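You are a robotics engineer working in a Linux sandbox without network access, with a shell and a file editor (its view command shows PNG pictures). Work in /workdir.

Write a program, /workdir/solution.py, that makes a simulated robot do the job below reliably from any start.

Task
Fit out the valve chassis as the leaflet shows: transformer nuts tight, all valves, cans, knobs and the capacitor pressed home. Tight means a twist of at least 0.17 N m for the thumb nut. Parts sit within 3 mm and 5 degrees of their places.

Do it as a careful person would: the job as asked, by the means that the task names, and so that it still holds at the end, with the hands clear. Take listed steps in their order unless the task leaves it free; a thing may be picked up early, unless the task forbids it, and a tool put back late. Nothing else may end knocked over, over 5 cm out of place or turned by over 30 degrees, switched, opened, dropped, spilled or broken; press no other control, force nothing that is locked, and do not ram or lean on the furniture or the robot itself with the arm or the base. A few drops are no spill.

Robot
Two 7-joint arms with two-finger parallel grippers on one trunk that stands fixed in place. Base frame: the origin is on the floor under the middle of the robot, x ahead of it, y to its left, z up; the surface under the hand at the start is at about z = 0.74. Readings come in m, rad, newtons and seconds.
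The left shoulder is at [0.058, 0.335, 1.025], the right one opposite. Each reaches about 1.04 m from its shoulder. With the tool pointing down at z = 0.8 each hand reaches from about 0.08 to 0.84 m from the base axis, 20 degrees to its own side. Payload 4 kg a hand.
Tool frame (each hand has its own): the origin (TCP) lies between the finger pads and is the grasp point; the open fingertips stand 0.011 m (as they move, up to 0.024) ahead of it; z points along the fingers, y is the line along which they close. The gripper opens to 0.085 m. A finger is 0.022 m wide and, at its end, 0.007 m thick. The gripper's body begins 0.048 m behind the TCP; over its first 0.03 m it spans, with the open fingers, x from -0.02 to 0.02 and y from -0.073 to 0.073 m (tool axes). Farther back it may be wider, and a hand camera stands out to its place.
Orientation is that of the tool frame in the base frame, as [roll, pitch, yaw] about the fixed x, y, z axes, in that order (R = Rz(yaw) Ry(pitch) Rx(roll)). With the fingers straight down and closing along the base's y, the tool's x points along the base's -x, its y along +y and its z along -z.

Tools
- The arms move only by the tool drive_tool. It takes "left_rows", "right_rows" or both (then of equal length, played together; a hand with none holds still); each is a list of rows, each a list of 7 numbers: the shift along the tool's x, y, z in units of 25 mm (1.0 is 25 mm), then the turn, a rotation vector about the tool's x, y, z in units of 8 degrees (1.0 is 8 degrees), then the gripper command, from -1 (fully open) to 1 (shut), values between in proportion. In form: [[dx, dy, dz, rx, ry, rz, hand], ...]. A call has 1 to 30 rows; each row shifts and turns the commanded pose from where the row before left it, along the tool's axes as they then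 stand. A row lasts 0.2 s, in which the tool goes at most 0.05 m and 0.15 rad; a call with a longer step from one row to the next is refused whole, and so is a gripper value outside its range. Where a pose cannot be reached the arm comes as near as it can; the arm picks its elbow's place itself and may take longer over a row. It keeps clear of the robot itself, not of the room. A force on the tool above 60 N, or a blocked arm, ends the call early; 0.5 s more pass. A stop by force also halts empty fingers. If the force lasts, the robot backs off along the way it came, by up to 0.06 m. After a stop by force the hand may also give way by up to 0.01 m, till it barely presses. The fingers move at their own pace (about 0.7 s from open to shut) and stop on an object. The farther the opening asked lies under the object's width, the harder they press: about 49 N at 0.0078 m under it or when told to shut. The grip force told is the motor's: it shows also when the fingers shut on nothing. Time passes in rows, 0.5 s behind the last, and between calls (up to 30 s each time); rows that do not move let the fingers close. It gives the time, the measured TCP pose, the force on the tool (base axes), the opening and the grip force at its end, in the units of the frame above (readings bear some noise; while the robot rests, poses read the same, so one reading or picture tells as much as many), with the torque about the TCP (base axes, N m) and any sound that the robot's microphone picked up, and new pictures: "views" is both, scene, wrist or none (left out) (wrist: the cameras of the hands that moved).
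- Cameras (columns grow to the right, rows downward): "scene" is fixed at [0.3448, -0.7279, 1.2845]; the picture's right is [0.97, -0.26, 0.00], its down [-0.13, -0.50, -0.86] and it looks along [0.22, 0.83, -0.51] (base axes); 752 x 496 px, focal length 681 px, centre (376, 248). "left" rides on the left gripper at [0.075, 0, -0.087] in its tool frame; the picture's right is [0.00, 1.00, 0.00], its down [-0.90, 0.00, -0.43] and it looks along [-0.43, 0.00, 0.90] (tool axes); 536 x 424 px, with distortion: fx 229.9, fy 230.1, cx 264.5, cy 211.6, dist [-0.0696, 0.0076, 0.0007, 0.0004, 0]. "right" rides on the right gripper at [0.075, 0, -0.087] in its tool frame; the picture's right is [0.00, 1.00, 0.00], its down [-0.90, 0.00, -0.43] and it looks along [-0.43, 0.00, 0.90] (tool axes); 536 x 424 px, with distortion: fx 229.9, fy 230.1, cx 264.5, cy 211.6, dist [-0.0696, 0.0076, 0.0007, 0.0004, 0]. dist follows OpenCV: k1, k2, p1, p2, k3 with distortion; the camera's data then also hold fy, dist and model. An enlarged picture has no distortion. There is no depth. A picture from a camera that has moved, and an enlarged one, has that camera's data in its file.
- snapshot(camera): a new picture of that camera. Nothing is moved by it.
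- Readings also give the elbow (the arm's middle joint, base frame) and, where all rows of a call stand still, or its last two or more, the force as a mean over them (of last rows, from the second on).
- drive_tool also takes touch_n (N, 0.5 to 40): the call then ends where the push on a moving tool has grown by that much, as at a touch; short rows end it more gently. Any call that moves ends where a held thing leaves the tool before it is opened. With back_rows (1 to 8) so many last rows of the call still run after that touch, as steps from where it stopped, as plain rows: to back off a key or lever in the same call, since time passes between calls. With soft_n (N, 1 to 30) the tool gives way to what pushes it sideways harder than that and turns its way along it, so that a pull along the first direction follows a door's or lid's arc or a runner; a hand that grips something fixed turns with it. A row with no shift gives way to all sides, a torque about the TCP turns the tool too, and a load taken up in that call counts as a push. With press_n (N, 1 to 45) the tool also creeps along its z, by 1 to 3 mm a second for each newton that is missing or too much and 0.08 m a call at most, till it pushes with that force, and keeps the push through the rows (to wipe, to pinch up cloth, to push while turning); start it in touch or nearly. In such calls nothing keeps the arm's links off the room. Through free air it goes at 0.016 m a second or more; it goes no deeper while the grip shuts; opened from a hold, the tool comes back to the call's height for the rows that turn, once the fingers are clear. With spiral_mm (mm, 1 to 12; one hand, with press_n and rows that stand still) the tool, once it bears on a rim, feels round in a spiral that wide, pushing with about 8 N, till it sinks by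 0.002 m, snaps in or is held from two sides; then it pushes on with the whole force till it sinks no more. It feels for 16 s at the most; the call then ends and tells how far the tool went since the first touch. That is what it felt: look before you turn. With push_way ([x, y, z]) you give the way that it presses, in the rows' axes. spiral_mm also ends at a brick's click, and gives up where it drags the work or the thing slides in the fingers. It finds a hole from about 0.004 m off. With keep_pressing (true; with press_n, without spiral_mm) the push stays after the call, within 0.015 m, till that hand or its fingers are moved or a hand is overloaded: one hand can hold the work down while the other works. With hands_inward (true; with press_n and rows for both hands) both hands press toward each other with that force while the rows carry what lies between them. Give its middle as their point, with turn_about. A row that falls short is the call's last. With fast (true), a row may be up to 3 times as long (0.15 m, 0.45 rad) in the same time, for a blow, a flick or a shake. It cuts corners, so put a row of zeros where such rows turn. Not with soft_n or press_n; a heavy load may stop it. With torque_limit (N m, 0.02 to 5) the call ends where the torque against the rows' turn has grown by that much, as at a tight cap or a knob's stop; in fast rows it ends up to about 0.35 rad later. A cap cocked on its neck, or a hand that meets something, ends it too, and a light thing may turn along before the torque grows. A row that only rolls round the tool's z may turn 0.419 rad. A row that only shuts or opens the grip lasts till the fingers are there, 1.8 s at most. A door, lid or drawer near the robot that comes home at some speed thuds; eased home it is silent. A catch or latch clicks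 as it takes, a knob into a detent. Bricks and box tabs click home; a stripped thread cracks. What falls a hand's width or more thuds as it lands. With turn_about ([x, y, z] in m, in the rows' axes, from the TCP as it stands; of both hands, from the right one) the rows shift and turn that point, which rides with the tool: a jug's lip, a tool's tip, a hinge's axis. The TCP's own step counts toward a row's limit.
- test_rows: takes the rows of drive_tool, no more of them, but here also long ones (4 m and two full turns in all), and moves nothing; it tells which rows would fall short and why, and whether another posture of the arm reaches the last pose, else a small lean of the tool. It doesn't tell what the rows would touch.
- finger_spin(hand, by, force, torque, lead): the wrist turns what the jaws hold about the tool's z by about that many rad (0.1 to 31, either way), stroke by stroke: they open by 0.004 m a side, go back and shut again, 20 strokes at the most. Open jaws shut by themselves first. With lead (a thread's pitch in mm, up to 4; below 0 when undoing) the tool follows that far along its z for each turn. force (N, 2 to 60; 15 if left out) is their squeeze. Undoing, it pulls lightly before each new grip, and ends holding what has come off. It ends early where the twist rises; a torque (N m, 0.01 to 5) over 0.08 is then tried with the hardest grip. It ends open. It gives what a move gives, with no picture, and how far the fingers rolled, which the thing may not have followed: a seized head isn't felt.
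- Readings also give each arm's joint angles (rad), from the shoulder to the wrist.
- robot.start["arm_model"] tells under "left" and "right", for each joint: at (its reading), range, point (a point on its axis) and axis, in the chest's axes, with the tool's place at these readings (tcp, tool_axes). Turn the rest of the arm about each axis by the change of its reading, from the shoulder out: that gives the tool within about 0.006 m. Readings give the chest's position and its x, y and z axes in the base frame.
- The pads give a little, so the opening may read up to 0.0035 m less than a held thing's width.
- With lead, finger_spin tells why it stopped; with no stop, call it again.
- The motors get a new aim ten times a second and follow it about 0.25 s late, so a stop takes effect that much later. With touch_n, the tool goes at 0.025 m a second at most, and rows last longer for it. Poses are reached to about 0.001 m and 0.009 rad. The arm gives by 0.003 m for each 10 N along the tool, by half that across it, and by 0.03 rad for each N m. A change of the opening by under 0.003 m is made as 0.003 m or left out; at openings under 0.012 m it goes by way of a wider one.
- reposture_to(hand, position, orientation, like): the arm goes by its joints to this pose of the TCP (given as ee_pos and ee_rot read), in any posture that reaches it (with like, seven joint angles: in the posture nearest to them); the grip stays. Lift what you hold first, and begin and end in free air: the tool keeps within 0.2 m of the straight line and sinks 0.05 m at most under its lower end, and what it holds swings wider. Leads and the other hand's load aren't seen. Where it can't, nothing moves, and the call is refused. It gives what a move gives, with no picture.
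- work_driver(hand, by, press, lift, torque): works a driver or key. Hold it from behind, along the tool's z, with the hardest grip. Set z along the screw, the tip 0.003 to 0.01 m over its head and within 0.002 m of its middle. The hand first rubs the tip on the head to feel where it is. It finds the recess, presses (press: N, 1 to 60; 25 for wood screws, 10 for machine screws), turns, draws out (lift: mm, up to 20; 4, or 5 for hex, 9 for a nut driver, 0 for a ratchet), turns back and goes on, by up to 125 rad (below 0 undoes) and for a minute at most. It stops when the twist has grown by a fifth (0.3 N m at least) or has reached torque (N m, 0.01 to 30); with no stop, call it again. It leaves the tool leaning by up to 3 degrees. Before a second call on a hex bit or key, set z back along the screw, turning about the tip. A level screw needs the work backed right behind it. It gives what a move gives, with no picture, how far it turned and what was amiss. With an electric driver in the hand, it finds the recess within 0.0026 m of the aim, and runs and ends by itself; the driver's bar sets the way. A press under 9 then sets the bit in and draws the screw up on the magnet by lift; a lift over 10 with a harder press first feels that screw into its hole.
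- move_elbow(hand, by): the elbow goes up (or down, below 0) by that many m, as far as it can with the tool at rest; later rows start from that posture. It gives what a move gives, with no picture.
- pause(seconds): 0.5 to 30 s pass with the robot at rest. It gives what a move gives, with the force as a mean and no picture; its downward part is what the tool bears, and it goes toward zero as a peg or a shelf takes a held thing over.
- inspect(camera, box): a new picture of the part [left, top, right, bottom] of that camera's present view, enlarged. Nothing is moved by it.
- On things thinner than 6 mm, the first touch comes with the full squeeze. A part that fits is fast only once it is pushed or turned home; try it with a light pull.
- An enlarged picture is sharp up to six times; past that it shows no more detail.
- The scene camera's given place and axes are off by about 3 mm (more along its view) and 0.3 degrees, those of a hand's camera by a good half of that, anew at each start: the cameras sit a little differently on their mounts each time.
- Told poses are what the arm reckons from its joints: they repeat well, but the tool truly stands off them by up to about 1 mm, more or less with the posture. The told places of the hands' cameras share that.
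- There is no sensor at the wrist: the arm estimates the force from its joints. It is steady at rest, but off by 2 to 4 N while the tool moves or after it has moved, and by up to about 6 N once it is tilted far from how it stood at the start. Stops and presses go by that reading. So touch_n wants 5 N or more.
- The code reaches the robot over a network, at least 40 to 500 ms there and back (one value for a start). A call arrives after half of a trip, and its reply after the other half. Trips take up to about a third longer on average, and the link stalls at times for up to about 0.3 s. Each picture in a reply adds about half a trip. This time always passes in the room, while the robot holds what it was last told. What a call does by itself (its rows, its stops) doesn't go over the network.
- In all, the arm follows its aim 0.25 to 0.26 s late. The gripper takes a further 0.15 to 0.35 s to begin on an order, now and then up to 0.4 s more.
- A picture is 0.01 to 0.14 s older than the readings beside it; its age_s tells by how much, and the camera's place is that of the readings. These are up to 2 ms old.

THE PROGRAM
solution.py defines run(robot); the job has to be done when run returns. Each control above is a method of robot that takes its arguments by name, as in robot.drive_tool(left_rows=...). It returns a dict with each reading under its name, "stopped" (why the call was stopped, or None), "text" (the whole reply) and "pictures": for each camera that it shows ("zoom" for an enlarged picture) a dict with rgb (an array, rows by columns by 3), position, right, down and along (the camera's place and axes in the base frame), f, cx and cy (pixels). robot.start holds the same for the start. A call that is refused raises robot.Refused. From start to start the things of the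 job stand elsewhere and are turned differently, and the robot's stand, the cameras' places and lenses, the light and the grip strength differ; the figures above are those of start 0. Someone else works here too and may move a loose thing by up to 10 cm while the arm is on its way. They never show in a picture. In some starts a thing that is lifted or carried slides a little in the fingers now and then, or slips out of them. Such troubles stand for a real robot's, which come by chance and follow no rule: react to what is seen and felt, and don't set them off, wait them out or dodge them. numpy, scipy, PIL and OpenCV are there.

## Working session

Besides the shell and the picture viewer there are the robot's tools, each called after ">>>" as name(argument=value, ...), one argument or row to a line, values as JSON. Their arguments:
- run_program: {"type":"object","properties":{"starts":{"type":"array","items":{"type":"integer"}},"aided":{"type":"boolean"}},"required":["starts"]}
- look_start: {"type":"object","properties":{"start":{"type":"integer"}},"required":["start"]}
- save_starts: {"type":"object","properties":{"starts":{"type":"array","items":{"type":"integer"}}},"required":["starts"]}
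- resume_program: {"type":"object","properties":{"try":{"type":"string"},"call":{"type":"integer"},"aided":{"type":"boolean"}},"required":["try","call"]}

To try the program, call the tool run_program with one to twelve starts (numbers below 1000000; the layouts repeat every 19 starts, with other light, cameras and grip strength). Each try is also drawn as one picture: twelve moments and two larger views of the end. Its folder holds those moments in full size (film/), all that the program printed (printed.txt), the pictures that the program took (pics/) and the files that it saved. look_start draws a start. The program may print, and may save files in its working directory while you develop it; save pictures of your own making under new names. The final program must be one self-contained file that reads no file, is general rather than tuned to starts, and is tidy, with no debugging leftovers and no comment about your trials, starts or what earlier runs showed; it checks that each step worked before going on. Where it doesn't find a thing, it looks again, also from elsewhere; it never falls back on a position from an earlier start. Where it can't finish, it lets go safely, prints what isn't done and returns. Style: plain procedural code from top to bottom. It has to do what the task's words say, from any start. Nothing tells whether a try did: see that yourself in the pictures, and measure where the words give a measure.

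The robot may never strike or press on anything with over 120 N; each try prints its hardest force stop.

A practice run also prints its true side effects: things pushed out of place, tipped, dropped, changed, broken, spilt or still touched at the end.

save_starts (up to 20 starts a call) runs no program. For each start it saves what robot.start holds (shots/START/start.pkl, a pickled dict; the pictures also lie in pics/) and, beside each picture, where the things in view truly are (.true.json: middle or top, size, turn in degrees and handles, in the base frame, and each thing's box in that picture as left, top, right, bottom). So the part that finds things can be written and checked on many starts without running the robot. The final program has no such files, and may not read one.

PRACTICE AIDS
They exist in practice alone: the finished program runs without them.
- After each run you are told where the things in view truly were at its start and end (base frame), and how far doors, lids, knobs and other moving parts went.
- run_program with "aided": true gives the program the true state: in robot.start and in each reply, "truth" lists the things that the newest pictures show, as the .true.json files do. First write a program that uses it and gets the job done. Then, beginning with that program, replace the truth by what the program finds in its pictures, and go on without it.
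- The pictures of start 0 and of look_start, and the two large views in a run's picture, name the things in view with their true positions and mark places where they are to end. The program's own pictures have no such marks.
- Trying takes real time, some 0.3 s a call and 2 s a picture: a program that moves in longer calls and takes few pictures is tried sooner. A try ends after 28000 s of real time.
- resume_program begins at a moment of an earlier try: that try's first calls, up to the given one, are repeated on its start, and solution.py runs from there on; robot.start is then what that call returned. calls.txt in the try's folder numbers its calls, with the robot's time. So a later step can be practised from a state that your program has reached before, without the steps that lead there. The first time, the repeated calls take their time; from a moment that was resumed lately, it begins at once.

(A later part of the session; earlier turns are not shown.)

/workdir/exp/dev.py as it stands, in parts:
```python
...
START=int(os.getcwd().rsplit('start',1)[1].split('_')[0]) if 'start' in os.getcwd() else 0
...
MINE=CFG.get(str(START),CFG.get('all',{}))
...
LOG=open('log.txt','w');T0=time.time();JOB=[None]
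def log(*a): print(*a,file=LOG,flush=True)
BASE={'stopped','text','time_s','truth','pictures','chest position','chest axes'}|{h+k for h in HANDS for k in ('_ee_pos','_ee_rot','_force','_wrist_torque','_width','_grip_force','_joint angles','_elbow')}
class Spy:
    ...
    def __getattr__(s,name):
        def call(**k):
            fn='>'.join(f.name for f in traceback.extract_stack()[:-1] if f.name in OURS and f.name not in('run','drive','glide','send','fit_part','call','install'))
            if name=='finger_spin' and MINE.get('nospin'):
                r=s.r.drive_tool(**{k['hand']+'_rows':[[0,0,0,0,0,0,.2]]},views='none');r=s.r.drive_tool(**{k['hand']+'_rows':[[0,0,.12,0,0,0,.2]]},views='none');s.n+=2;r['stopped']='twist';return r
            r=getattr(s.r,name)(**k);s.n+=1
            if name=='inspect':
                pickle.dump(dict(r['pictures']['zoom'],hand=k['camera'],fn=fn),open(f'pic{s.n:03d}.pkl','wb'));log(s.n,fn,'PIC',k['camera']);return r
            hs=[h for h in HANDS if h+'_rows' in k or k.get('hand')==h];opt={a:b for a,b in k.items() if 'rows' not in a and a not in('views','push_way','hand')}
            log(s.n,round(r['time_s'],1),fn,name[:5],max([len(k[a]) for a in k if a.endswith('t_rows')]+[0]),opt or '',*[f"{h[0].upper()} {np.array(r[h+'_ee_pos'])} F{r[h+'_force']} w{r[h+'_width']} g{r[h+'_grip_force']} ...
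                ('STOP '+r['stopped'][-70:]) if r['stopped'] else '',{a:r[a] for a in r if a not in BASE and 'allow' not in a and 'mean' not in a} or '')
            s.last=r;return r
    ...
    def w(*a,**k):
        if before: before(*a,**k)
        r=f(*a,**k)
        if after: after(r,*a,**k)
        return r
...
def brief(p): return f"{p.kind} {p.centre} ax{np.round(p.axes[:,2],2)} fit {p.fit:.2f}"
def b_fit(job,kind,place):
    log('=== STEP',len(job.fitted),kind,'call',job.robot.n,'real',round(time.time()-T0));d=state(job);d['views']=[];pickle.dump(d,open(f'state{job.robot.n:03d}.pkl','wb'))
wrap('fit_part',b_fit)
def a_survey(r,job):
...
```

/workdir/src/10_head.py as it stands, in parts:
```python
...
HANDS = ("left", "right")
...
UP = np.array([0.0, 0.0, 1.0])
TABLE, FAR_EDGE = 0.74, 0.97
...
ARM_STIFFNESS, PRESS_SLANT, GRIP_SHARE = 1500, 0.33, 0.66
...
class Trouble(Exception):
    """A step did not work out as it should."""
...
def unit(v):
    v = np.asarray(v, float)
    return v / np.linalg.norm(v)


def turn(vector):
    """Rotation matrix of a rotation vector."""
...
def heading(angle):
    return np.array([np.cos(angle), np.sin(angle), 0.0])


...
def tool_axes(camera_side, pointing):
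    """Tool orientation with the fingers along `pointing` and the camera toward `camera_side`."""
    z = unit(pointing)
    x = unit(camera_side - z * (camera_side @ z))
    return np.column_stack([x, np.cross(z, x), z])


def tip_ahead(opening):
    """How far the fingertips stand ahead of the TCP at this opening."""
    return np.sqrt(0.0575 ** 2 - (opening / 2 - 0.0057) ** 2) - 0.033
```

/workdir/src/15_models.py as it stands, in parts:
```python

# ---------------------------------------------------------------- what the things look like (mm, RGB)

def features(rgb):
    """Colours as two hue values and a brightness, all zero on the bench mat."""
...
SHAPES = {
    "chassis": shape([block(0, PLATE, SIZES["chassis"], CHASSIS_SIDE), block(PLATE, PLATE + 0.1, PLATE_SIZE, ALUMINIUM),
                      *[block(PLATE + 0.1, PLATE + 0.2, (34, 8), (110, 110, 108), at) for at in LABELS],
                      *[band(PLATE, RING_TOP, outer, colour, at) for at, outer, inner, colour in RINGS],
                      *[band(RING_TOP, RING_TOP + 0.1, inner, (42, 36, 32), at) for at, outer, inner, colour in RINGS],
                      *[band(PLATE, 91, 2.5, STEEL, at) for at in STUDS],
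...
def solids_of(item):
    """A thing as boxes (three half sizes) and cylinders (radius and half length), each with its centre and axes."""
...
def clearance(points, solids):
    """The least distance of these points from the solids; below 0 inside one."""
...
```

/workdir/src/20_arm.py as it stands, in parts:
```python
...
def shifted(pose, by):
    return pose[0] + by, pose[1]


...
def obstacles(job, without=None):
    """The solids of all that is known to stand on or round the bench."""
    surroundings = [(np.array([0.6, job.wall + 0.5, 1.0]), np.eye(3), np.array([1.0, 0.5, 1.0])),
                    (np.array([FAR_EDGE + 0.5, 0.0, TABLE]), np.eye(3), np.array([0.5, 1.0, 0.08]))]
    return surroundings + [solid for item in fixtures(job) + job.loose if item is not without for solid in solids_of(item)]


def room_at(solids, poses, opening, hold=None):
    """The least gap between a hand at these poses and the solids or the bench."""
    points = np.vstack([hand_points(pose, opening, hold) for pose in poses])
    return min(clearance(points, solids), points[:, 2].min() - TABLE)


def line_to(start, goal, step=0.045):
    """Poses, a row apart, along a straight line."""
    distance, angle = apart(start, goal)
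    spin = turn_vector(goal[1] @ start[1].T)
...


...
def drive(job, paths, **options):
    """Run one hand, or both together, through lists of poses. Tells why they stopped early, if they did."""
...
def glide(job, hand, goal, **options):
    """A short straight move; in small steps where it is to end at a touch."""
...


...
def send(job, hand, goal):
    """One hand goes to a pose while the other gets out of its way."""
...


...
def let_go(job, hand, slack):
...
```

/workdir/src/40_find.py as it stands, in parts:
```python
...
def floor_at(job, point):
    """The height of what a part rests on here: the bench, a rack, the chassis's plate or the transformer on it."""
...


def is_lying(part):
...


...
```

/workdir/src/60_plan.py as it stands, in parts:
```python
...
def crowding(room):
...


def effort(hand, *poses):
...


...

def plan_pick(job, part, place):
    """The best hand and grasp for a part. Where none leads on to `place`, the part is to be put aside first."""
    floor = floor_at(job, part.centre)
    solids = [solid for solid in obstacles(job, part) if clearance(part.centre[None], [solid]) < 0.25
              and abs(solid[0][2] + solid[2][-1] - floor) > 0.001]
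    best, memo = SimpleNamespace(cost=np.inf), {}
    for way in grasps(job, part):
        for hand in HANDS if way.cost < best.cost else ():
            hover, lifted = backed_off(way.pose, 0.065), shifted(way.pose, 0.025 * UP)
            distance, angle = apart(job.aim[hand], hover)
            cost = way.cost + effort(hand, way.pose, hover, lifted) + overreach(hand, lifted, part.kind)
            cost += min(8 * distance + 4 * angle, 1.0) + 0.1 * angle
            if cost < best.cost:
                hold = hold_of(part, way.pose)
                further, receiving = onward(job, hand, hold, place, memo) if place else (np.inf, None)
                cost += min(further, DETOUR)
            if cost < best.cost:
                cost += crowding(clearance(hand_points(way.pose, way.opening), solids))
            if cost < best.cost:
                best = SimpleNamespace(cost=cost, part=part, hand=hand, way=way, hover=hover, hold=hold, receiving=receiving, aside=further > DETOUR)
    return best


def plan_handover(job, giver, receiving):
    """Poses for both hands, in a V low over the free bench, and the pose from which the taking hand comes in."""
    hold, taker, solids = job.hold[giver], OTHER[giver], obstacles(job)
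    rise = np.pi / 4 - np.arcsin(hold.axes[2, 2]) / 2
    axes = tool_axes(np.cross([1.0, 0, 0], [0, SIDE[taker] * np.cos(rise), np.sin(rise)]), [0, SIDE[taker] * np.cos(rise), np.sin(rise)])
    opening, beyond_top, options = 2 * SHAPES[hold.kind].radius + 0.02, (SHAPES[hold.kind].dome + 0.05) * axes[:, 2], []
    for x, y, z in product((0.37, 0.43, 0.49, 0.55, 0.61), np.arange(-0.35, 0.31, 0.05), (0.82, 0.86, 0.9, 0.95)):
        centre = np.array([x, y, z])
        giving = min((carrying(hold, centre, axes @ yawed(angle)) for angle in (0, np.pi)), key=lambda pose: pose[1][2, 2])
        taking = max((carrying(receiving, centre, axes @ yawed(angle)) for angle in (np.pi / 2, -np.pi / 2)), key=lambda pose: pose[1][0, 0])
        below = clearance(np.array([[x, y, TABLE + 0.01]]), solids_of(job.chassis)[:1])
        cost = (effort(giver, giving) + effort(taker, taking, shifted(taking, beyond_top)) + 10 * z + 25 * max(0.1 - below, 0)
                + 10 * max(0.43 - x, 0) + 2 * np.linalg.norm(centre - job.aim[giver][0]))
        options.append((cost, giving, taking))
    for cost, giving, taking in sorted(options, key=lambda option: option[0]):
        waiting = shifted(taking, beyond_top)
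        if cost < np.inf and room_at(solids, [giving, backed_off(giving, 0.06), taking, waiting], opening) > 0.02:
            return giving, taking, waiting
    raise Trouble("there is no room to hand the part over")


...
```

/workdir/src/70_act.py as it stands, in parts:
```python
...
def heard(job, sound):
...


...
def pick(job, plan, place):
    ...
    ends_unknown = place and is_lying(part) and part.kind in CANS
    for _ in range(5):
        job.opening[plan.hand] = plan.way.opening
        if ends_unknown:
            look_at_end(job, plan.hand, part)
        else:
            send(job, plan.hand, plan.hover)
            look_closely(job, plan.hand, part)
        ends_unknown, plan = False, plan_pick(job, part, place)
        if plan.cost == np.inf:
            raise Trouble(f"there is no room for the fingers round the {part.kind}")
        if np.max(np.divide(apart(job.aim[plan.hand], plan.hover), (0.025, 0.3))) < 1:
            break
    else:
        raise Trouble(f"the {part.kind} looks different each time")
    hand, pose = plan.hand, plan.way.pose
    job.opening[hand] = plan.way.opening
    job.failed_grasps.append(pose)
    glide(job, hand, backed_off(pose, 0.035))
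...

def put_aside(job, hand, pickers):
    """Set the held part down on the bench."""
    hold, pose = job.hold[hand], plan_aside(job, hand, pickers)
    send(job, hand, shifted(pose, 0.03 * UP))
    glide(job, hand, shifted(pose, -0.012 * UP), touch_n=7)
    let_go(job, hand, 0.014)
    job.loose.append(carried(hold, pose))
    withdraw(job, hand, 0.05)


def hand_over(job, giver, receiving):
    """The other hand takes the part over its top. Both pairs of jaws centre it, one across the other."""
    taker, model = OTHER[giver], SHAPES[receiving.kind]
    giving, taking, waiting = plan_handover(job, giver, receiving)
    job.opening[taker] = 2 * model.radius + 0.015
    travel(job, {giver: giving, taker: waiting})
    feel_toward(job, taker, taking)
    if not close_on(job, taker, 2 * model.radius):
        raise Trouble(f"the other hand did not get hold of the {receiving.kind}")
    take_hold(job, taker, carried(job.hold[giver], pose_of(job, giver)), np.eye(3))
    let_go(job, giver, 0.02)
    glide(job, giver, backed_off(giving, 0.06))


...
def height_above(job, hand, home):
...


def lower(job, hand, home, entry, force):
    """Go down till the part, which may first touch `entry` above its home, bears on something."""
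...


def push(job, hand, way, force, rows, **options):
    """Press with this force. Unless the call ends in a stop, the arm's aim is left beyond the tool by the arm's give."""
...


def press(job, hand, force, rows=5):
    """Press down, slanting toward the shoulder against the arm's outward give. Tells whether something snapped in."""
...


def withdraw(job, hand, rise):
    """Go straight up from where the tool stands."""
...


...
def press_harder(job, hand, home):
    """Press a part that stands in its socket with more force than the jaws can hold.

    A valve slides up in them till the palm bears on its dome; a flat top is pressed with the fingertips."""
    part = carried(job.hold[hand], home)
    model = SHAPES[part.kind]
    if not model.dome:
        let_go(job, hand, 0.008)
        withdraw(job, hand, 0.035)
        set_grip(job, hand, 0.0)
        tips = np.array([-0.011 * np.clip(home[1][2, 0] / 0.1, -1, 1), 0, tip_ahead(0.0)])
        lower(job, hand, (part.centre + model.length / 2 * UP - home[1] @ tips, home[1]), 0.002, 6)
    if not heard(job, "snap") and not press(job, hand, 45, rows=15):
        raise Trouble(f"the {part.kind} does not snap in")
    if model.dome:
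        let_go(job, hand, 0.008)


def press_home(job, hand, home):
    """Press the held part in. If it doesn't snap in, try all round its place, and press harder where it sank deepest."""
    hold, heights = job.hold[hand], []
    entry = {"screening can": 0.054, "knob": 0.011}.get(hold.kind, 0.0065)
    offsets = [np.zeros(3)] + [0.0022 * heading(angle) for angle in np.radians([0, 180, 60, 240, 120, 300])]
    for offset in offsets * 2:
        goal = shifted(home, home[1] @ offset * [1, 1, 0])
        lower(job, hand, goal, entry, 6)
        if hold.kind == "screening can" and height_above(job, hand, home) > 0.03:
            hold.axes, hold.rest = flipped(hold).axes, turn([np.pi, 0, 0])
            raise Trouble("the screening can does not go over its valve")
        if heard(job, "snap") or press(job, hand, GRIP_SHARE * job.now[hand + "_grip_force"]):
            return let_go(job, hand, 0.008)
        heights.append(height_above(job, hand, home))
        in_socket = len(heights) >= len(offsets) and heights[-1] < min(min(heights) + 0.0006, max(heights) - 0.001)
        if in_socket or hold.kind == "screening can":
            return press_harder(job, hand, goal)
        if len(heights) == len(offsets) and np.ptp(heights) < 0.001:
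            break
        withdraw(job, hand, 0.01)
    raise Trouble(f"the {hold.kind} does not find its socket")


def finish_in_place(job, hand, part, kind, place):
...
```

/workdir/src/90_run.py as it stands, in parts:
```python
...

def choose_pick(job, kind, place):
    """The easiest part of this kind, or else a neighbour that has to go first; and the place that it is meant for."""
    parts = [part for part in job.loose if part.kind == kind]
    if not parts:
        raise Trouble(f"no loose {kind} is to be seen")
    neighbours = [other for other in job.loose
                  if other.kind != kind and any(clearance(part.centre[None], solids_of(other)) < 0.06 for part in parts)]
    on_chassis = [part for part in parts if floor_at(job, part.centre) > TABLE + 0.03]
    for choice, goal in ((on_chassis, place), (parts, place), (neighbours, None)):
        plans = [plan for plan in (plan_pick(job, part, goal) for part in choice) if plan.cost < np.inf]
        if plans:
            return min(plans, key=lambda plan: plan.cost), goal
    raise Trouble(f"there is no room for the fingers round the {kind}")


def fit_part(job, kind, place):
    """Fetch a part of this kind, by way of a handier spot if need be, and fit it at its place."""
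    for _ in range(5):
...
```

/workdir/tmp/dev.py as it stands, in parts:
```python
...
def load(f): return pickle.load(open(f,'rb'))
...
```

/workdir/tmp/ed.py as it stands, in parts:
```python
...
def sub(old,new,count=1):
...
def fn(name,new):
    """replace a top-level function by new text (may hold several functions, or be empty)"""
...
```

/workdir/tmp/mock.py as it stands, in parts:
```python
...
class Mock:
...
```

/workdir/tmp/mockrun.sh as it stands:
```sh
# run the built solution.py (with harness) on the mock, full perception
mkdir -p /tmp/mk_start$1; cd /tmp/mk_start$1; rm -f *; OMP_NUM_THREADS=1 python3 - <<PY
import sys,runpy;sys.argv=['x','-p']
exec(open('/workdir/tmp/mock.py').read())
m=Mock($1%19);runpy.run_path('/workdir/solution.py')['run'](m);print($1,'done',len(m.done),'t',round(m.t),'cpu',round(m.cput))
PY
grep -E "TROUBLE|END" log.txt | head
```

```bash
cd /workdir; cat > tmp/t2.py <<'E'
import re,glob,numpy as np,pickle
SH={'L':np.array([.058,.335]),'R':np.array([.058,-.335])}
g=lambda s:(re.search(r'([LR]) \[',s)[1],np.array(re.search(r'[LR] \[(.*?)\]',s)[1].split(),float),np.array(eval(re.search(r'F(\[.*?\])',s)[1])))
R=[]
for f in sorted(glob.glob('/workdir/runs/017*/log.txt')+glob.glob('/workdir/runs/02*/log.txt')):
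    L=open(f).read().split('\n');kind='';k=0
    for i,l in enumerate(L):
        if l.startswith('=== STEP'): kind=l.split()[3]
        if l.startswith('  picked'): ax=np.array(re.findall(r'ax\[(.*?)\]',l)[-1].split(),float)
        if l.startswith('  home'):
            home=np.array(re.search(r'\[(.*?)\]',l)[1].split(),float);k=0
            p=pickle.load(open(f.replace('log.txt','pic%03d.pkl'%int([x for x in L[i-3:i] if 'PIC' in x][-1].split()[0])),'rb'));Y=np.array(p['right'])[:2];Y/=np.linalg.norm(Y);X=np.array([Y[1],-Y[0]])*-1
        if 'press_home>press>push' in l and 'lower' in L[i-1]:
            (h,a,fa),(h,b,fb)=g(L[i-1]),g(l);r=a[:2]-SH[h];n=np.linalg.norm(r);r/=n;d=(b-home)[:2]*1000;t=(a-home)*1000;k+=1;T=np.array([-r[1],r[0]])
            if k==1: first=t
            if 'snap' in l: R.append(dict(n=n,run=f.split('/')[-2][-2:],kind=kind[:5],h=h,k=k,lean=ax[0],rad=d@r,tan=d@T,x=d@X,y=d@Y,Fr=fb[:2]@r,Ft=fb[:2]@T,z0=first[2],r0=first[:2]@r,t0=first[:2]@T))
def rep(name,s):
    if s: print(name,len(s),*[f"{k} {np.mean([r[k] for r in s]):.1f}±{np.std([r[k] for r in s]):.1f}" for k in ('rad','tan','x','y','Fr','Ft','z0','r0','t0')])
for h in 'LR':
    for lo,hi in((0,.5),(.5,.62),(.62,1)): rep(f'{h} {lo}',[r for r in R if r['h']==h and lo<=r['n']<hi])
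for k in sorted({r['kind'] for r in R}): rep(k,[r for r in R if r['kind']==k])
for k in sorted({r['run'] for r in R}):
    for h in 'LR': rep(k+h,[r for r in R if r['run']==k and r['h']==h])
E
python3 tmp/t2.py
```

```text
L 0 19 rad -0.2±0.6 tan -0.3±0.4 x -0.1±0.6 y 0.2±0.4 Fr 1.8±2.5 Ft -0.0±1.4 z0 4.1±2.3 r0 0.3±0.4 t0 -0.1±0.4
L 0.5 21 rad -0.6±0.6 tan 0.0±0.5 x -0.4±0.7 y -0.0±0.5 Fr 3.4±1.8 Ft 0.2±1.5 z0 4.1±2.3 r0 0.2±0.4 t0 0.2±0.6
L 0.62 23 rad -0.7±0.6 tan 0.3±0.5 x -0.7±0.6 y -0.1±0.6 Fr 5.1±1.8 Ft 0.6±1.2 z0 3.1±2.3 r0 0.5±0.4 t0 0.4±0.6
R 0 3 rad -1.8±0.8 tan 0.2±0.7 x -1.7±0.7 y -0.9±0.2 Fr 0.7±0.8 Ft -0.3±0.3 z0 7.2±1.5 r0 -0.1±0.5 t0 0.2±0.6
R 0.5 10 rad -1.2±0.9 tan -0.2±0.8 x -1.2±1.0 y 0.3±0.8 Fr 3.0±3.1 Ft -0.9±1.3 z0 4.3±2.3 r0 -0.1±0.3 t0 0.0±0.7
R 0.62 12 rad -1.6±1.3 tan -0.0±0.9 x -1.7±1.2 y 0.1±0.9 Fr 4.4±1.7 Ft -0.1±1.0 z0 4.4±1.9 r0 -0.2±0.6 t0 0.0±0.7
capac 7 rad -1.4±0.8 tan 0.4±0.6 x -1.4±0.8 y -0.3±0.7 Fr 2.7±1.2 Ft -0.5±1.1 z0 4.6±1.0 r0 -0.1±0.6 t0 0.3±0.4
coil 10 rad -0.9±1.0 tan 0.0±0.9 x -0.9±1.1 y 0.3±0.8 Fr 3.5±2.7 Ft -0.1±1.3 z0 2.0±1.9 r0 -0.0±0.5 t0 0.0±0.6
knob 10 rad 0.1±0.4 tan -0.3±0.7 x 0.3±0.6 y 0.3±0.5 Fr 4.1±2.9 Ft -0.7±1.5 z0 2.9±3.1 r0 0.5±0.3 t0 -0.1±0.5
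large 7 rad -1.1±0.9 tan -0.1±0.4 x -1.1±0.9 y 0.0±0.4 Fr 3.5±1.6 Ft 0.2±1.5 z0 5.8±1.0 r0 0.4±0.3 t0 0.1±0.6
scree 14 rad -0.3±0.8 tan -0.1±0.6 x -0.2±0.8 y 0.0±0.6 Fr 3.2±2.9 Ft 0.1±0.9 z0 1.8±2.0 r0 0.3±0.4 t0 -0.1±0.4
small 19 rad -0.8±0.7 tan -0.1±0.6 x -0.8±0.8 y 0.0±0.6 Fr 3.8±2.1 Ft 0.5±1.4 z0 5.6±1.5 r0 0.2±0.4 t0 0.3±0.6
tall 21 rad -1.0±1.0 tan 0.1±0.5 x -1.0±0.9 y -0.1±0.7 Fr 3.4±2.7 Ft 0.3±1.2 z0 4.6±1.4 r0 0.1±0.5 t0 0.4±0.7
52L 6 rad -0.9±0.3 tan 0.1±0.2 x -0.9±0.3 y 0.0±0.2 Fr 0.8±1.4 Ft 0.2±0.9 z0 5.8±1.7 r0 0.2±0.5 t0 0.3±0.4
52R 1 rad -1.0±0.0 tan 0.7±0.0 x -0.9±0.0 y -0.8±0.0 Fr 1.5±0.0 Ft 0.4±0.0 z0 3.3±0.0 r0 0.1±0.0 t0 0.8±0.0
53L 5 rad -0.6±0.2 tan 0.4±0.3 x -0.6±0.2 y -0.3±0.4 Fr 3.5±1.0 Ft 2.9±0.5 z0 5.5±1.4 r0 0.6±0.3 t0 0.6±0.2
53R 2 rad -1.9±0.2 tan 0.7±0.4 x -1.8±0.1 y -0.9±0.0 Fr 4.9±0.7 Ft 0.5±0.0 z0 4.7±0.2 r0 -0.5±0.4 t0 0.4±0.3
56L 12 rad -0.8±0.4 tan 0.4±0.4 x -0.8±0.5 y -0.3±0.5 Fr 5.1±1.6 Ft 0.8±0.9 z0 3.6±2.7 r0 0.3±0.3 t0 0.6±0.5
56R 3 rad 0.2±1.0 tan 0.9±0.2 x -0.1±1.2 y -0.7±0.4 Fr 4.2±1.8 Ft -0.5±0.4 z0 4.8±2.6 r0 0.0±0.5 t0 0.5±0.4
60L 9 rad -0.7±0.9 tan -0.2±0.5 x -0.6±0.9 y 0.3±0.6 Fr 5.4±1.8 Ft -0.2±0.8 z0 2.3±1.7 r0 0.5±0.4 t0 -0.1±0.5
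60R 5 rad -0.8±0.8 tan -0.9±0.1 x -0.8±0.9 y 0.8±0.2 Fr 5.7±2.6 Ft -0.8±0.7 z0 4.6±2.5 r0 -0.1±0.2 t0 -1.0±0.2
61L 8 rad -0.1±0.6 tan -0.2±0.3 x -0.0±0.6 y 0.0±0.5 Fr 0.7±2.4 Ft -0.3±1.8 z0 3.8±2.1 r0 0.2±0.3 t0 0.1±0.5
61R 7 rad -2.4±0.4 tan -0.1±0.5 x -2.3±0.5 y -0.2±0.7 Fr 0.9±1.8 Ft -0.8±1.4 z0 5.7±1.7 r0 -0.2±0.6 t0 0.1±0.5
63L 12 rad -0.6±0.4 tan 0.3±0.4 x -0.6±0.4 y -0.2±0.4 Fr 4.0±2.2 Ft 0.2±1.1 z0 3.5±2.1 r0 0.2±0.3 t0 0.4±0.6
63R 3 rad -0.9±0.3 tan 0.8±0.3 x -0.9±0.4 y -0.2±0.7 Fr 2.3±0.8 Ft 0.5±1.0 z0 1.6±1.3 r0 -0.2±0.2 t0 0.4±0.2
73L 11 rad 0.2±0.4 tan -0.7±0.3 x 0.4±0.5 y 0.6±0.2 Fr 3.4±1.7 Ft -0.5±1.0 z0 3.3±2.4 r0 0.5±0.4 t0 -0.4±0.3
73R 4 rad -2.5±0.7 tan -0.9±0.5 x -2.5±0.6 y 1.1±0.3 Fr 4.9±1.4 Ft -0.7±1.2 z0 5.5±1.5 r0 -0.0±0.6 t0 0.3±0.4
```

```bash
cd /workdir; grep -oh "'heard': '[^']*'" runs/01[4-9]*/log.txt runs/02*/log.txt | sort | uniq -c; grep -H -E "heard': '[^']*(pop|thud)" runs/01[4-9]*/log.txt runs/02*/log.txt | sed -E 's/ [LR] \[.*heard/ heard/' | cut -c1-150; cat > tmp/e1.py <<'E'
exec(open('/workdir/tmp/ed.py').read())
fn('press_home','''def press_home(job, hand, home):
    """Press the held part in. If it doesn't snap in, try all round its place, and press harder where it is in its socket."""
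    hold, heights = job.hold[hand], []
    entry = {"screening can": 0.054, "knob": 0.011}.get(hold.kind, 0.0065)
    offsets = [np.zeros(3)] + [0.0022 * heading(angle) for angle in np.radians([0, 180, 60, 240, 120, 300])]
    for offset in offsets * 2:
        goal = shifted(home, home[1] @ offset * [1, 1, 0])
        lower(job, hand, goal, entry, 6)
        touched, force = height_above(job, hand, home), GRIP_SHARE * job.now[hand + "_grip_force"]
        if touched < 0.03 and (heard(job, "snap") or press(job, hand, force)):
            return let_go(job, hand, 0.008)
        heights.append(height_above(job, hand, home))
        sank = 0.0025 < touched - heights[-1] and heights[-1] < 0.0025
        lowest = len(heights) >= len(offsets) and heights[-1] < min(min(heights) + 0.0006, max(heights) - 0.001)
        if (sank or heights[-1] < 0.0025) and press(job, hand, force, rows=10):
            return let_go(job, hand, 0.008)
        if touched < 0.03 and (sank or lowest or hold.kind == "screening can"):
            return press_harder(job, hand, goal)
        if len(heights) == len(offsets) and (np.ptp(heights) < 0.001 or min(heights) > 0.03):
            break
        withdraw(job, hand, 0.01)
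    raise Trouble(f"the {hold.kind} does not find its socket")
''')
sub("(sank or heights[-1] < 0.0025) and press","heights[-1] < 0.0025 and press")
sub("job.opening[taker] = 2 * model.radius + 0.015","job.opening[taker] = 2 * model.radius + 0.028")
sub("opening, beyond_top, options = 2 * SHAPES[hold.kind].radius + 0.02,","opening, beyond_top, options = 2 * SHAPES[hold.kind].radius + 0.028,")
E
python3 tmp/e1.py; grep -n "def push" -A12 src/70_act.py; cat tmp/mockall.sh
```

```text
    110 'heard': 'snap'
      2 'heard': 'thud'
runs/014_start22/log.txt:168 292.4 approach>travel drive 10  heard': 'thud', 'stopped in row 8 (left hand)': 'the held thing left the tool; the comman
runs/017_start55/log.txt:92 178.7 approach>travel drive 12  heard': 'thud', 'stops so far': 1, 'stopped in row 6 (left hand)': 'the held thing left th
129:def push(job, hand, way, force, rows, **options):
130-    """Press with this force. Unless the call ends in a stop, the arm's aim is left beyond the tool by the arm's give."""
131-    if not drive(job, {hand: [job.aim[hand]] * rows}, press_n=force, push_way=(way @ job.aim[hand][1]).tolist(), **options):
132-        job.give = way * max(job.now[hand + "_force"][2], 0) / ARM_STIFFNESS
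133-
134-
135-def press(job, hand, force, rows=5):
136-    """Press down, slanting toward the shoulder against the arm's outward give. Tells whether something snapped in."""
137-    push(job, hand, unit(PRESS_SLANT * unit((SHOULDER[hand] - job.aim[hand][0]) * [1, 1, 0]) - UP), force, rows)
138-    return heard(job, "snap")
139-
140-
141-def withdraw(job, hand, rise):
export OMP_NUM_THREADS=1; cd /workdir; (python3 tmp/mock.py $1 0 1 2 3 4 5 6 7 8 9 > tmp/a.txt 2>&1 & python3 tmp/mock.py $1 10 11 12 13 14 15 16 17 18 > tmp/b.txt 2>&1; wait); cat tmp/a.txt tmp/b.txt | grep -v "^Not done" | uniq | sed -E 's/ [a-z]{3}[LR]h?[0-5]\b//g' | cut -c1-200
```

```bash
cd /workdir; cat > tmp/e1.py <<'E'
exec(open('/workdir/tmp/ed.py').read())
fn('push','''def push(job, hand, way, force, rows, **options):
    """Press with this force. Unless the call ends in a stop, the arm's aim is left beyond the tool by the arm's give."""
    stopped = drive(job, {hand: [job.aim[hand]] * rows}, press_n=force, push_way=(way @ job.aim[hand][1]).tolist(), **options)
    job.give = way * (0.0 if stopped else max(job.now[hand + "_force"][2], 0) / ARM_STIFFNESS)
''')
sub('''    floor = floor_at(job, part.centre)
    solids = [solid for solid in obstacles(job, part) if clearance(part.centre[None], [solid]) < 0.25
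              and abs(solid[0][2] + solid[2][-1] - floor) > 0.001]
    best, memo = SimpleNamespace(cost=np.inf), {}
''','''    solids, best, memo = solids_round(job, part), SimpleNamespace(cost=np.inf), {}
''')
sub('''def plan_pick(job, part, place):''','''def solids_round(job, part):
    """The solids near a part, but for the one that it rests on."""
    floor = floor_at(job, part.centre)
    return [solid for solid in obstacles(job, part)
            if clearance(part.centre[None], [solid]) < 0.25 and abs(solid[0][2] + solid[2][-1] - floor) > 0.001]


def plan_pick(job, part, place):''')
sub('''def plan_handover(job''','''def plan_nudge(job, part):
    """A hand, a pose with its shut fingertips on top of a part, and the shift that gives the part most room."""
    model, solids = SHAPES[part.kind], solids_round(job, part)
    core = part.centre + np.linspace(-0.4, 0.4, 5)[:, None] * model.length * part.axes[:, 2]
    shifts = [0.035 * heading(angle) for angle in np.radians(np.arange(0, 360, 15))]
    shift = max(shifts, key=lambda shift: sum(clearance(core + share * shift, solids) for share in (0.15, 0.4, 0.8)))
    top, options = part.centre + UP * (model.radius if is_lying(part) else model.length / 2), []
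    for hand, angle, pitch in product(HANDS, np.radians(np.arange(0, 360, 20)), np.radians([0, -20, 20, -40, 40])):
        axes = tool_axes(heading(angle), -UP) @ turn([0, pitch, 0])
        pose = top - axes @ lowest_tip(axes), axes
        poses = [pose, shifted(pose, shift), shifted(pose, 0.06 * UP)]
        cost = effort(hand, *poses) + 3 * abs(pitch) + abs(unit(shift) @ axes[:, 1])
        options.append((cost + crowding(room_at(solids, poses, 0.0)) if cost < np.inf else cost, hand, pose))
    cost, hand, pose = min(options, key=lambda option: option[0])
    if cost == np.inf:
        raise Trouble(f"the fingers can't get at the {part.kind}")
    return hand, pose, shift


def plan_handover(job''')
sub('''

# ---------------------------------------------------------------- what the things look like''','''

def lowest_tip(axes):
    """The point, in the tool frame, with which the shut fingers first touch a level surface."""
    return np.array([-0.011 * np.clip(axes[2, 0] / 0.1, -1, 1), 0, tip_ahead(0.0)])


# ---------------------------------------------------------------- what the things look like''')
sub('''        tips = np.array([-0.011 * np.clip(home[1][2, 0] / 0.1, -1, 1), 0, tip_ahead(0.0)])
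        lower(job, hand, (part.centre + model.length / 2 * UP - home[1] @ tips, home[1]), 0.002, 6)''','''        lower(job, hand, (part.centre + model.length / 2 * UP - home[1] @ lowest_tip(home[1]), home[1]), 0.002, 6)''')
sub('''        ends_unknown, plan = False, plan_pick(job, part, place)
        if plan.cost == np.inf:
''','''        ends_unknown, earlier, plan = False, plan, plan_pick(job, part, place)
        if plan.cost == np.inf:
            job.failed_grasps.append(earlier.way.pose)
''')
sub('''def put_aside(job''','''def nudge(job, part):
    """Draw a hemmed-in part toward the open, with the shut fingertips lightly on top of it."""
    hand, pose, shift = plan_nudge(job, part)
    job.opening[hand] = 0.0
    send(job, hand, shifted(pose, 0.06 * UP))
    if glide(job, hand, shifted(pose, -0.008 * UP), touch_n=6):
        touching = shifted(job.aim[hand], -0.003 * UP)
        drive(job, {hand: [touching] + line_to(touching, shifted(touching, shift), 0.004)}, soft_n=12)
    withdraw(job, hand, 0.05)


def put_aside(job''')
fn('choose_pick','''def choose_pick(job, kind, place):
    """The easiest part of this kind, or else a neighbour that has to go first; and the place that it is meant for."""
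    parts = [part for part in job.loose if part.kind == kind]
    if not parts:
        raise Trouble(f"no loose {kind} is to be seen")
    on_chassis = [part for part in parts if floor_at(job, part.centre) > TABLE + 0.03]
    neighbours = [other for other in job.loose
                  if other.kind != kind and any(clearance(part.centre[None], solids_of(other)) < 0.06 for part in parts)]
    for choice, goal in ((on_chassis, place), (parts, place), (neighbours, None)):
        hopeful = [part for part in choice if sum(np.linalg.norm(pose[0] - part.centre) < 0.05 for pose in job.failed_grasps) < 3]
        plans = [plan for plan in (plan_pick(job, part, goal) for part in hopeful) if plan.cost < np.inf]
        if plans:
            return min(plans, key=lambda plan: plan.cost), goal
    job.failed_grasps = []
    nudge(job, parts[0])
    raise Trouble(f"the {kind} had to be drawn into the open")
''')
E
python3 tmp/e1.py
python3 - <<'E'
s=open('/workdir/exp/dev.py').read()
a=s.index("            if name=='finger_spin' and MINE");b=s.index("            r=getattr(s.r,name)(**k)")
s=s[:a]+'''            job=JOB[0];drop=None
            if name=='drive_tool' and MINE.get('drops') and job and 'travel' in fn and len(job.fitted) not in DROPPED:
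                phase,frac=PLAN[len(job.fitted)];h=[h for h in HANDS if job.hold[h] and h+'_rows' in k]
                if h and (phase in fn or 'approach' in fn):
                    h=h[0];DROPPED.add(len(job.fitted));rows=k[h+'_rows'];cut=max(int(frac*len(rows))-2,0);g=1-2*(s.last[h+'_width']+.014)/.085
                    for a in [a for a in k if a.endswith('t_rows')]: k[a]=(k[a]+[[0]*6+k[a][-1][6:]]*4)[:cut+4]
                    k[h+'_rows']=k[h+'_rows'][:cut]+[r[:6]+[max(g,-1)] for r in k[h+'_rows'][cut:]];drop=h;log('--- INJECTED DROP',fn,cut,len(rows))
'''+s[b:]
s=s.replace("            if name=='inspect':","            if drop: r['stopped']='the held thing left the tool'\n            if name=='inspect':",1)
s=s.replace("def log(*a)","DROPPED=set();_rs=np.random.RandomState(START);PLAN=[('hand_over' if _rs.rand()<.3 else 'approach',_rs.uniform(.35,1.1)) for _ in range(18)]\ndef log(*a)",1)
s=s.replace("def b_fit(job,kind,place):\n","def b_fit(job,kind,place):\n    JOB[0]=job\n")
open('/workdir/exp/dev.py','w').write(s)
E
bash tmp/mockall.sh
```

```text
0 done 18 t 703 cpu 44 calls 308 talRh9 smaRA14
1 done 18 t 700 cpu 34 calls 313 nutLA13
2 done 18 t 705 cpu 45 calls 310 smaLh6 scrRh6 scrRA13
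3 done 18 t 759 cpu 66 calls 321 capLA15 talRh6 talRh8 smaRA13
4 done 18 t 700 cpu 32 calls 309 talRA17 smaRh6 smaLh8
5 done 18 t 718 cpu 48 calls 306 larRh6 talLh7 scrRh7 coiLh8
    [8] install>withdraw: {'hands': 0.004}
6 done 18 t 721 cpu 64 calls 308 scrRh7 coiLA16
7 done 18 t 742 cpu 62 calls 320 scrRA13 coiLA16
8 done 18 t 759 cpu 54 calls 328 talRh7 smaRA14 smaRA15 coiLA14
9 done 18 t 678 cpu 39 calls 297 smaRh7 scrRh6
10 done 18 t 690 cpu 34 calls 303 larRh10 scrLh6 coiLA14
11 done 18 t 694 cpu 37 calls 300
12 done 18 t 703 cpu 30 calls 310 capLh8 smaRh7 coiLh8 coiLA14
13 done 18 t 731 cpu 40 calls 320 talRh6 smaRA13 scrRA14
14 done 18 t 715 cpu 35 calls 320 larRA14 talRA13 smaRA18
15 done 18 t 770 cpu 65 calls 332 nutLA13 nutLA13 talLh10 smaRA17 scrRA17 coiLh6
16 done 18 t 759 cpu 49 calls 326 nutLA13 talRh9 talLh11 smaLh7 smaRh7 scrRA14 coiLh7
17 done 18 t 756 cpu 57 calls 324 traL10 capLh6 talLA16 smaRh6 smaRA19
18 done 18 t 712 cpu 44 calls 312 nutLA13 smaRh8 smaRA17Traceback (most recent call last):
  File "/workdir/tmp/e1.py", line 41, in <module>
    sub('''
    ~~~^^^^
    
    
    ...<6 lines>...
    
    
    # ---------------------------------------------------------------- what the things look like''')
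    ^^^^^^^^^^^^^^^^^^^^^^^^^^^^^^^^^^^^^^^^^^^^^^^^^^^^^^^^^^^^^^^^^^^^^^^^^^^^^^^^^^^^^^^^^^^^^^^^
  File "<string>", line 4, in sub
AssertionError: ('\n\n# ---------------------------------------------------------------- what the things look like', [])
```

```bash
cd /workdir; grep -c "def plan_nudge\|def solids_round" src/60_plan.py; grep -n "lowest_tip\|def nudge\|earlier, plan\|hopeful" src/*.py | cut -c1-120; grep -n "INJECTED\|JOB\[0\]=job\|DROPPED=" exp/dev.py | cut -c1-80; tail -5 src/10_head.py
```

```text
2
src/60_plan.py:163:        pose = top - axes @ lowest_tip(axes), axes
12:DROPPED=set();_rs=np.random.RandomState(START);PLAN=[('hand_over' if _rs.rand
26:                    k[h+'_rows']=k[h+'_rows'][:cut]+[r[:6]+[max(g,-1)] for r 
48:    JOB[0]=job

def tip_ahead(opening):
    """How far the fingertips stand ahead of the TCP at this opening."""
    return np.sqrt(0.0575 ** 2 - (opening / 2 - 0.0057) ** 2) - 0.033
```

```bash
cd /workdir; cat >> src/10_head.py <<'E'


def lowest_tip(axes):
    """The point, in the tool frame, with which the shut fingers first touch a level surface."""
    return np.array([-0.011 * np.clip(axes[2, 0] / 0.1, -1, 1), 0, tip_ahead(0.0)])
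E
cat > tmp/e1.py <<'E'
exec(open('/workdir/tmp/ed.py').read())
sub('''        tips = np.array([-0.011 * np.clip(home[1][2, 0] / 0.1, -1, 1), 0, tip_ahead(0.0)])
        lower(job, hand, (part.centre + model.length / 2 * UP - home[1] @ tips, home[1]), 0.002, 6)''','''        lower(job, hand, (part.centre + model.length / 2 * UP - home[1] @ lowest_tip(home[1]), home[1]), 0.002, 6)''')
sub('''        ends_unknown, plan = False, plan_pick(job, part, place)
        if plan.cost == np.inf:
''','''        ends_unknown, earlier, plan = False, plan, plan_pick(job, part, place)
        if plan.cost == np.inf:
            job.failed_grasps.append(earlier.way.pose)
''')
sub('''def put_aside(job''','''def nudge(job, part):
    """Draw a hemmed-in part toward the open, with the shut fingertips lightly on top of it."""
    hand, pose, shift = plan_nudge(job, part)
    job.opening[hand] = 0.0
    send(job, hand, shifted(pose, 0.06 * UP))
    if glide(job, hand, shifted(pose, -0.008 * UP), touch_n=6):
        touching = shifted(job.aim[hand], -0.003 * UP)
        drive(job, {hand: [touching] + line_to(touching, shifted(touching, shift), 0.004)}, soft_n=12)
    withdraw(job, hand, 0.05)


def put_aside(job''')
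fn('choose_pick','''def choose_pick(job, kind, place):
    """The easiest part of this kind, or else a neighbour that has to go first; and the place that it is meant for."""
    parts = [part for part in job.loose if part.kind == kind]
    if not parts:
        raise Trouble(f"no loose {kind} is to be seen")
    on_chassis = [part for part in parts if floor_at(job, part.centre) > TABLE + 0.03]
    neighbours = [other for other in job.loose
                  if other.kind != kind and any(clearance(part.centre[None], solids_of(other)) < 0.06 for part in parts)]
    for choice, goal in ((on_chassis, place), (parts, place), (neighbours, None)):
        hopeful = [part for part in choice if sum(np.linalg.norm(pose[0] - part.centre) < 0.05 for pose in job.failed_grasps) < 3]
        plans = [plan for plan in (plan_pick(job, part, goal) for part in hopeful) if plan.cost < np.inf]
        if plans:
            return min(plans, key=lambda plan: plan.cost), goal
    job.failed_grasps = []
    nudge(job, parts[0])
    raise Trouble(f"the {kind} had to be drawn into the open")
''')
E
python3 tmp/e1.py && cat > tmp/t4.py <<'E'
import sys
sys.argv=['x']
exec(open('/workdir/tmp/mock.py').read())
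# plan a nudge for the most hemmed-in part of some layouts
for i in (4,6,14,15,16,17):
    m=Mock(i);job=SimpleNamespace(robot=m,now=m.start,chassis=m.w.chassis,furniture=m.w.furniture,loose=m.items,fitted=[],wall=m.w.wall)
    p=min(m.items,key=lambda p:clearance(p.centre[None],solids_round(job,p))-SHAPES[p.kind].radius)
    t=time.time();h,pose,sh=plan_nudge(job,p);print(i,p.kind,p.centre,h,pose[0],np.round(pose[1][:,2],2),sh,round(time.time()-t,1))
E
python3 tmp/t4.py
```

```text
4 tall valve [ 0.68  -0.164  0.751] right [ 0.68   -0.164   0.7862] [ 0.  0. -1.] [ 0.0247 -0.0247  0.    ] 0.2
6 small valve [ 0.495  -0.217   0.7495] right [ 0.495  -0.217   0.7832] [ 0.  0. -1.] [-0.0303  0.0175  0.    ] 0.5
14 small valve [ 0.585  -0.022   0.7495] left [ 0.585  -0.022   0.7832] [ 0.  0. -1.] [-0.0303  0.0175  0.    ] 0.9
15 small valve [ 0.675  -0.144   0.7495] right [ 0.675  -0.144   0.7832] [ 0.  0. -1.] [ 0.0175 -0.0303  0.    ] 0.4
16 small valve [ 0.721  -0.224   0.7495] right [ 0.721  -0.224   0.7832] [ 0.  0. -1.] [-0.0091  0.0338  0.    ] 0.2
17 small valve [ 0.541  -0.247   0.7495] right [ 0.5389 -0.247   0.7855] [-0.34  0.   -0.94] [-0.035  0.     0.   ] 0.1
```

```bash
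cd /workdir; cat > exp/cfg.json <<'E'
{"57":{"drops":1,"steps":[0,3,4,5,8,11,16]},"58":{"drops":1,"steps":[4,5,6,9,12,14,17]},"62":{"drops":1,"steps":[3,4,7,10,13,15,16]},"64":{"drops":1,"steps":[5,6,4,8,9,14,17]}}
E
./build.sh src/90_run.py exp/dev.py; sed -i 's/"64":{"drops":1,"steps":\[5,6,4,8,9,14,17\]}/"64":{"drops":1,"steps":[5,6,4,8,9,14,17]},"76":{"drops":1,"steps":[4]}/' exp/cfg.json; timeout 400 bash tmp/mockrun.sh 76 2>&1 | tail -8 | cut -c1-160; grep -A3 INJECT /tmp/mk_start76/log.txt | cut -c1-160
```

```text
!!! TROUBLE no loose large valve is to be seen
!!! TROUBLE no loose large valve is to be seen
!!! TROUBLE no loose large valve is to be seen
!!! TROUBLE no loose large valve is to be seen
!!! TROUBLE no loose large valve is to be seen
!!! TROUBLE no loose large valve is to be seen
!!! TROUBLE no loose large valve is to be seen
END real 236
--- INJECTED DROP approach>travel 10 13
48 116.0 approach>travel drive 14  L [0.4881 0.1759 0.9187] F[0, 0, 0] w0.044 g55 R [ 0.44 -0.46  0.98] F[0, 0, 0] w0.05 g55 STOP the held thing left the tool 
!!! TROUBLE the large valve slipped out of the fingers
49 118.5 survey>sweep>travel drive 8  L [0.43   0.4784 1.0104] F[0, 0, 0] w0.06 g55 R [ 0.432  -0.1257  1.0104] F[0, 0, 0] w0.06 g55  
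```

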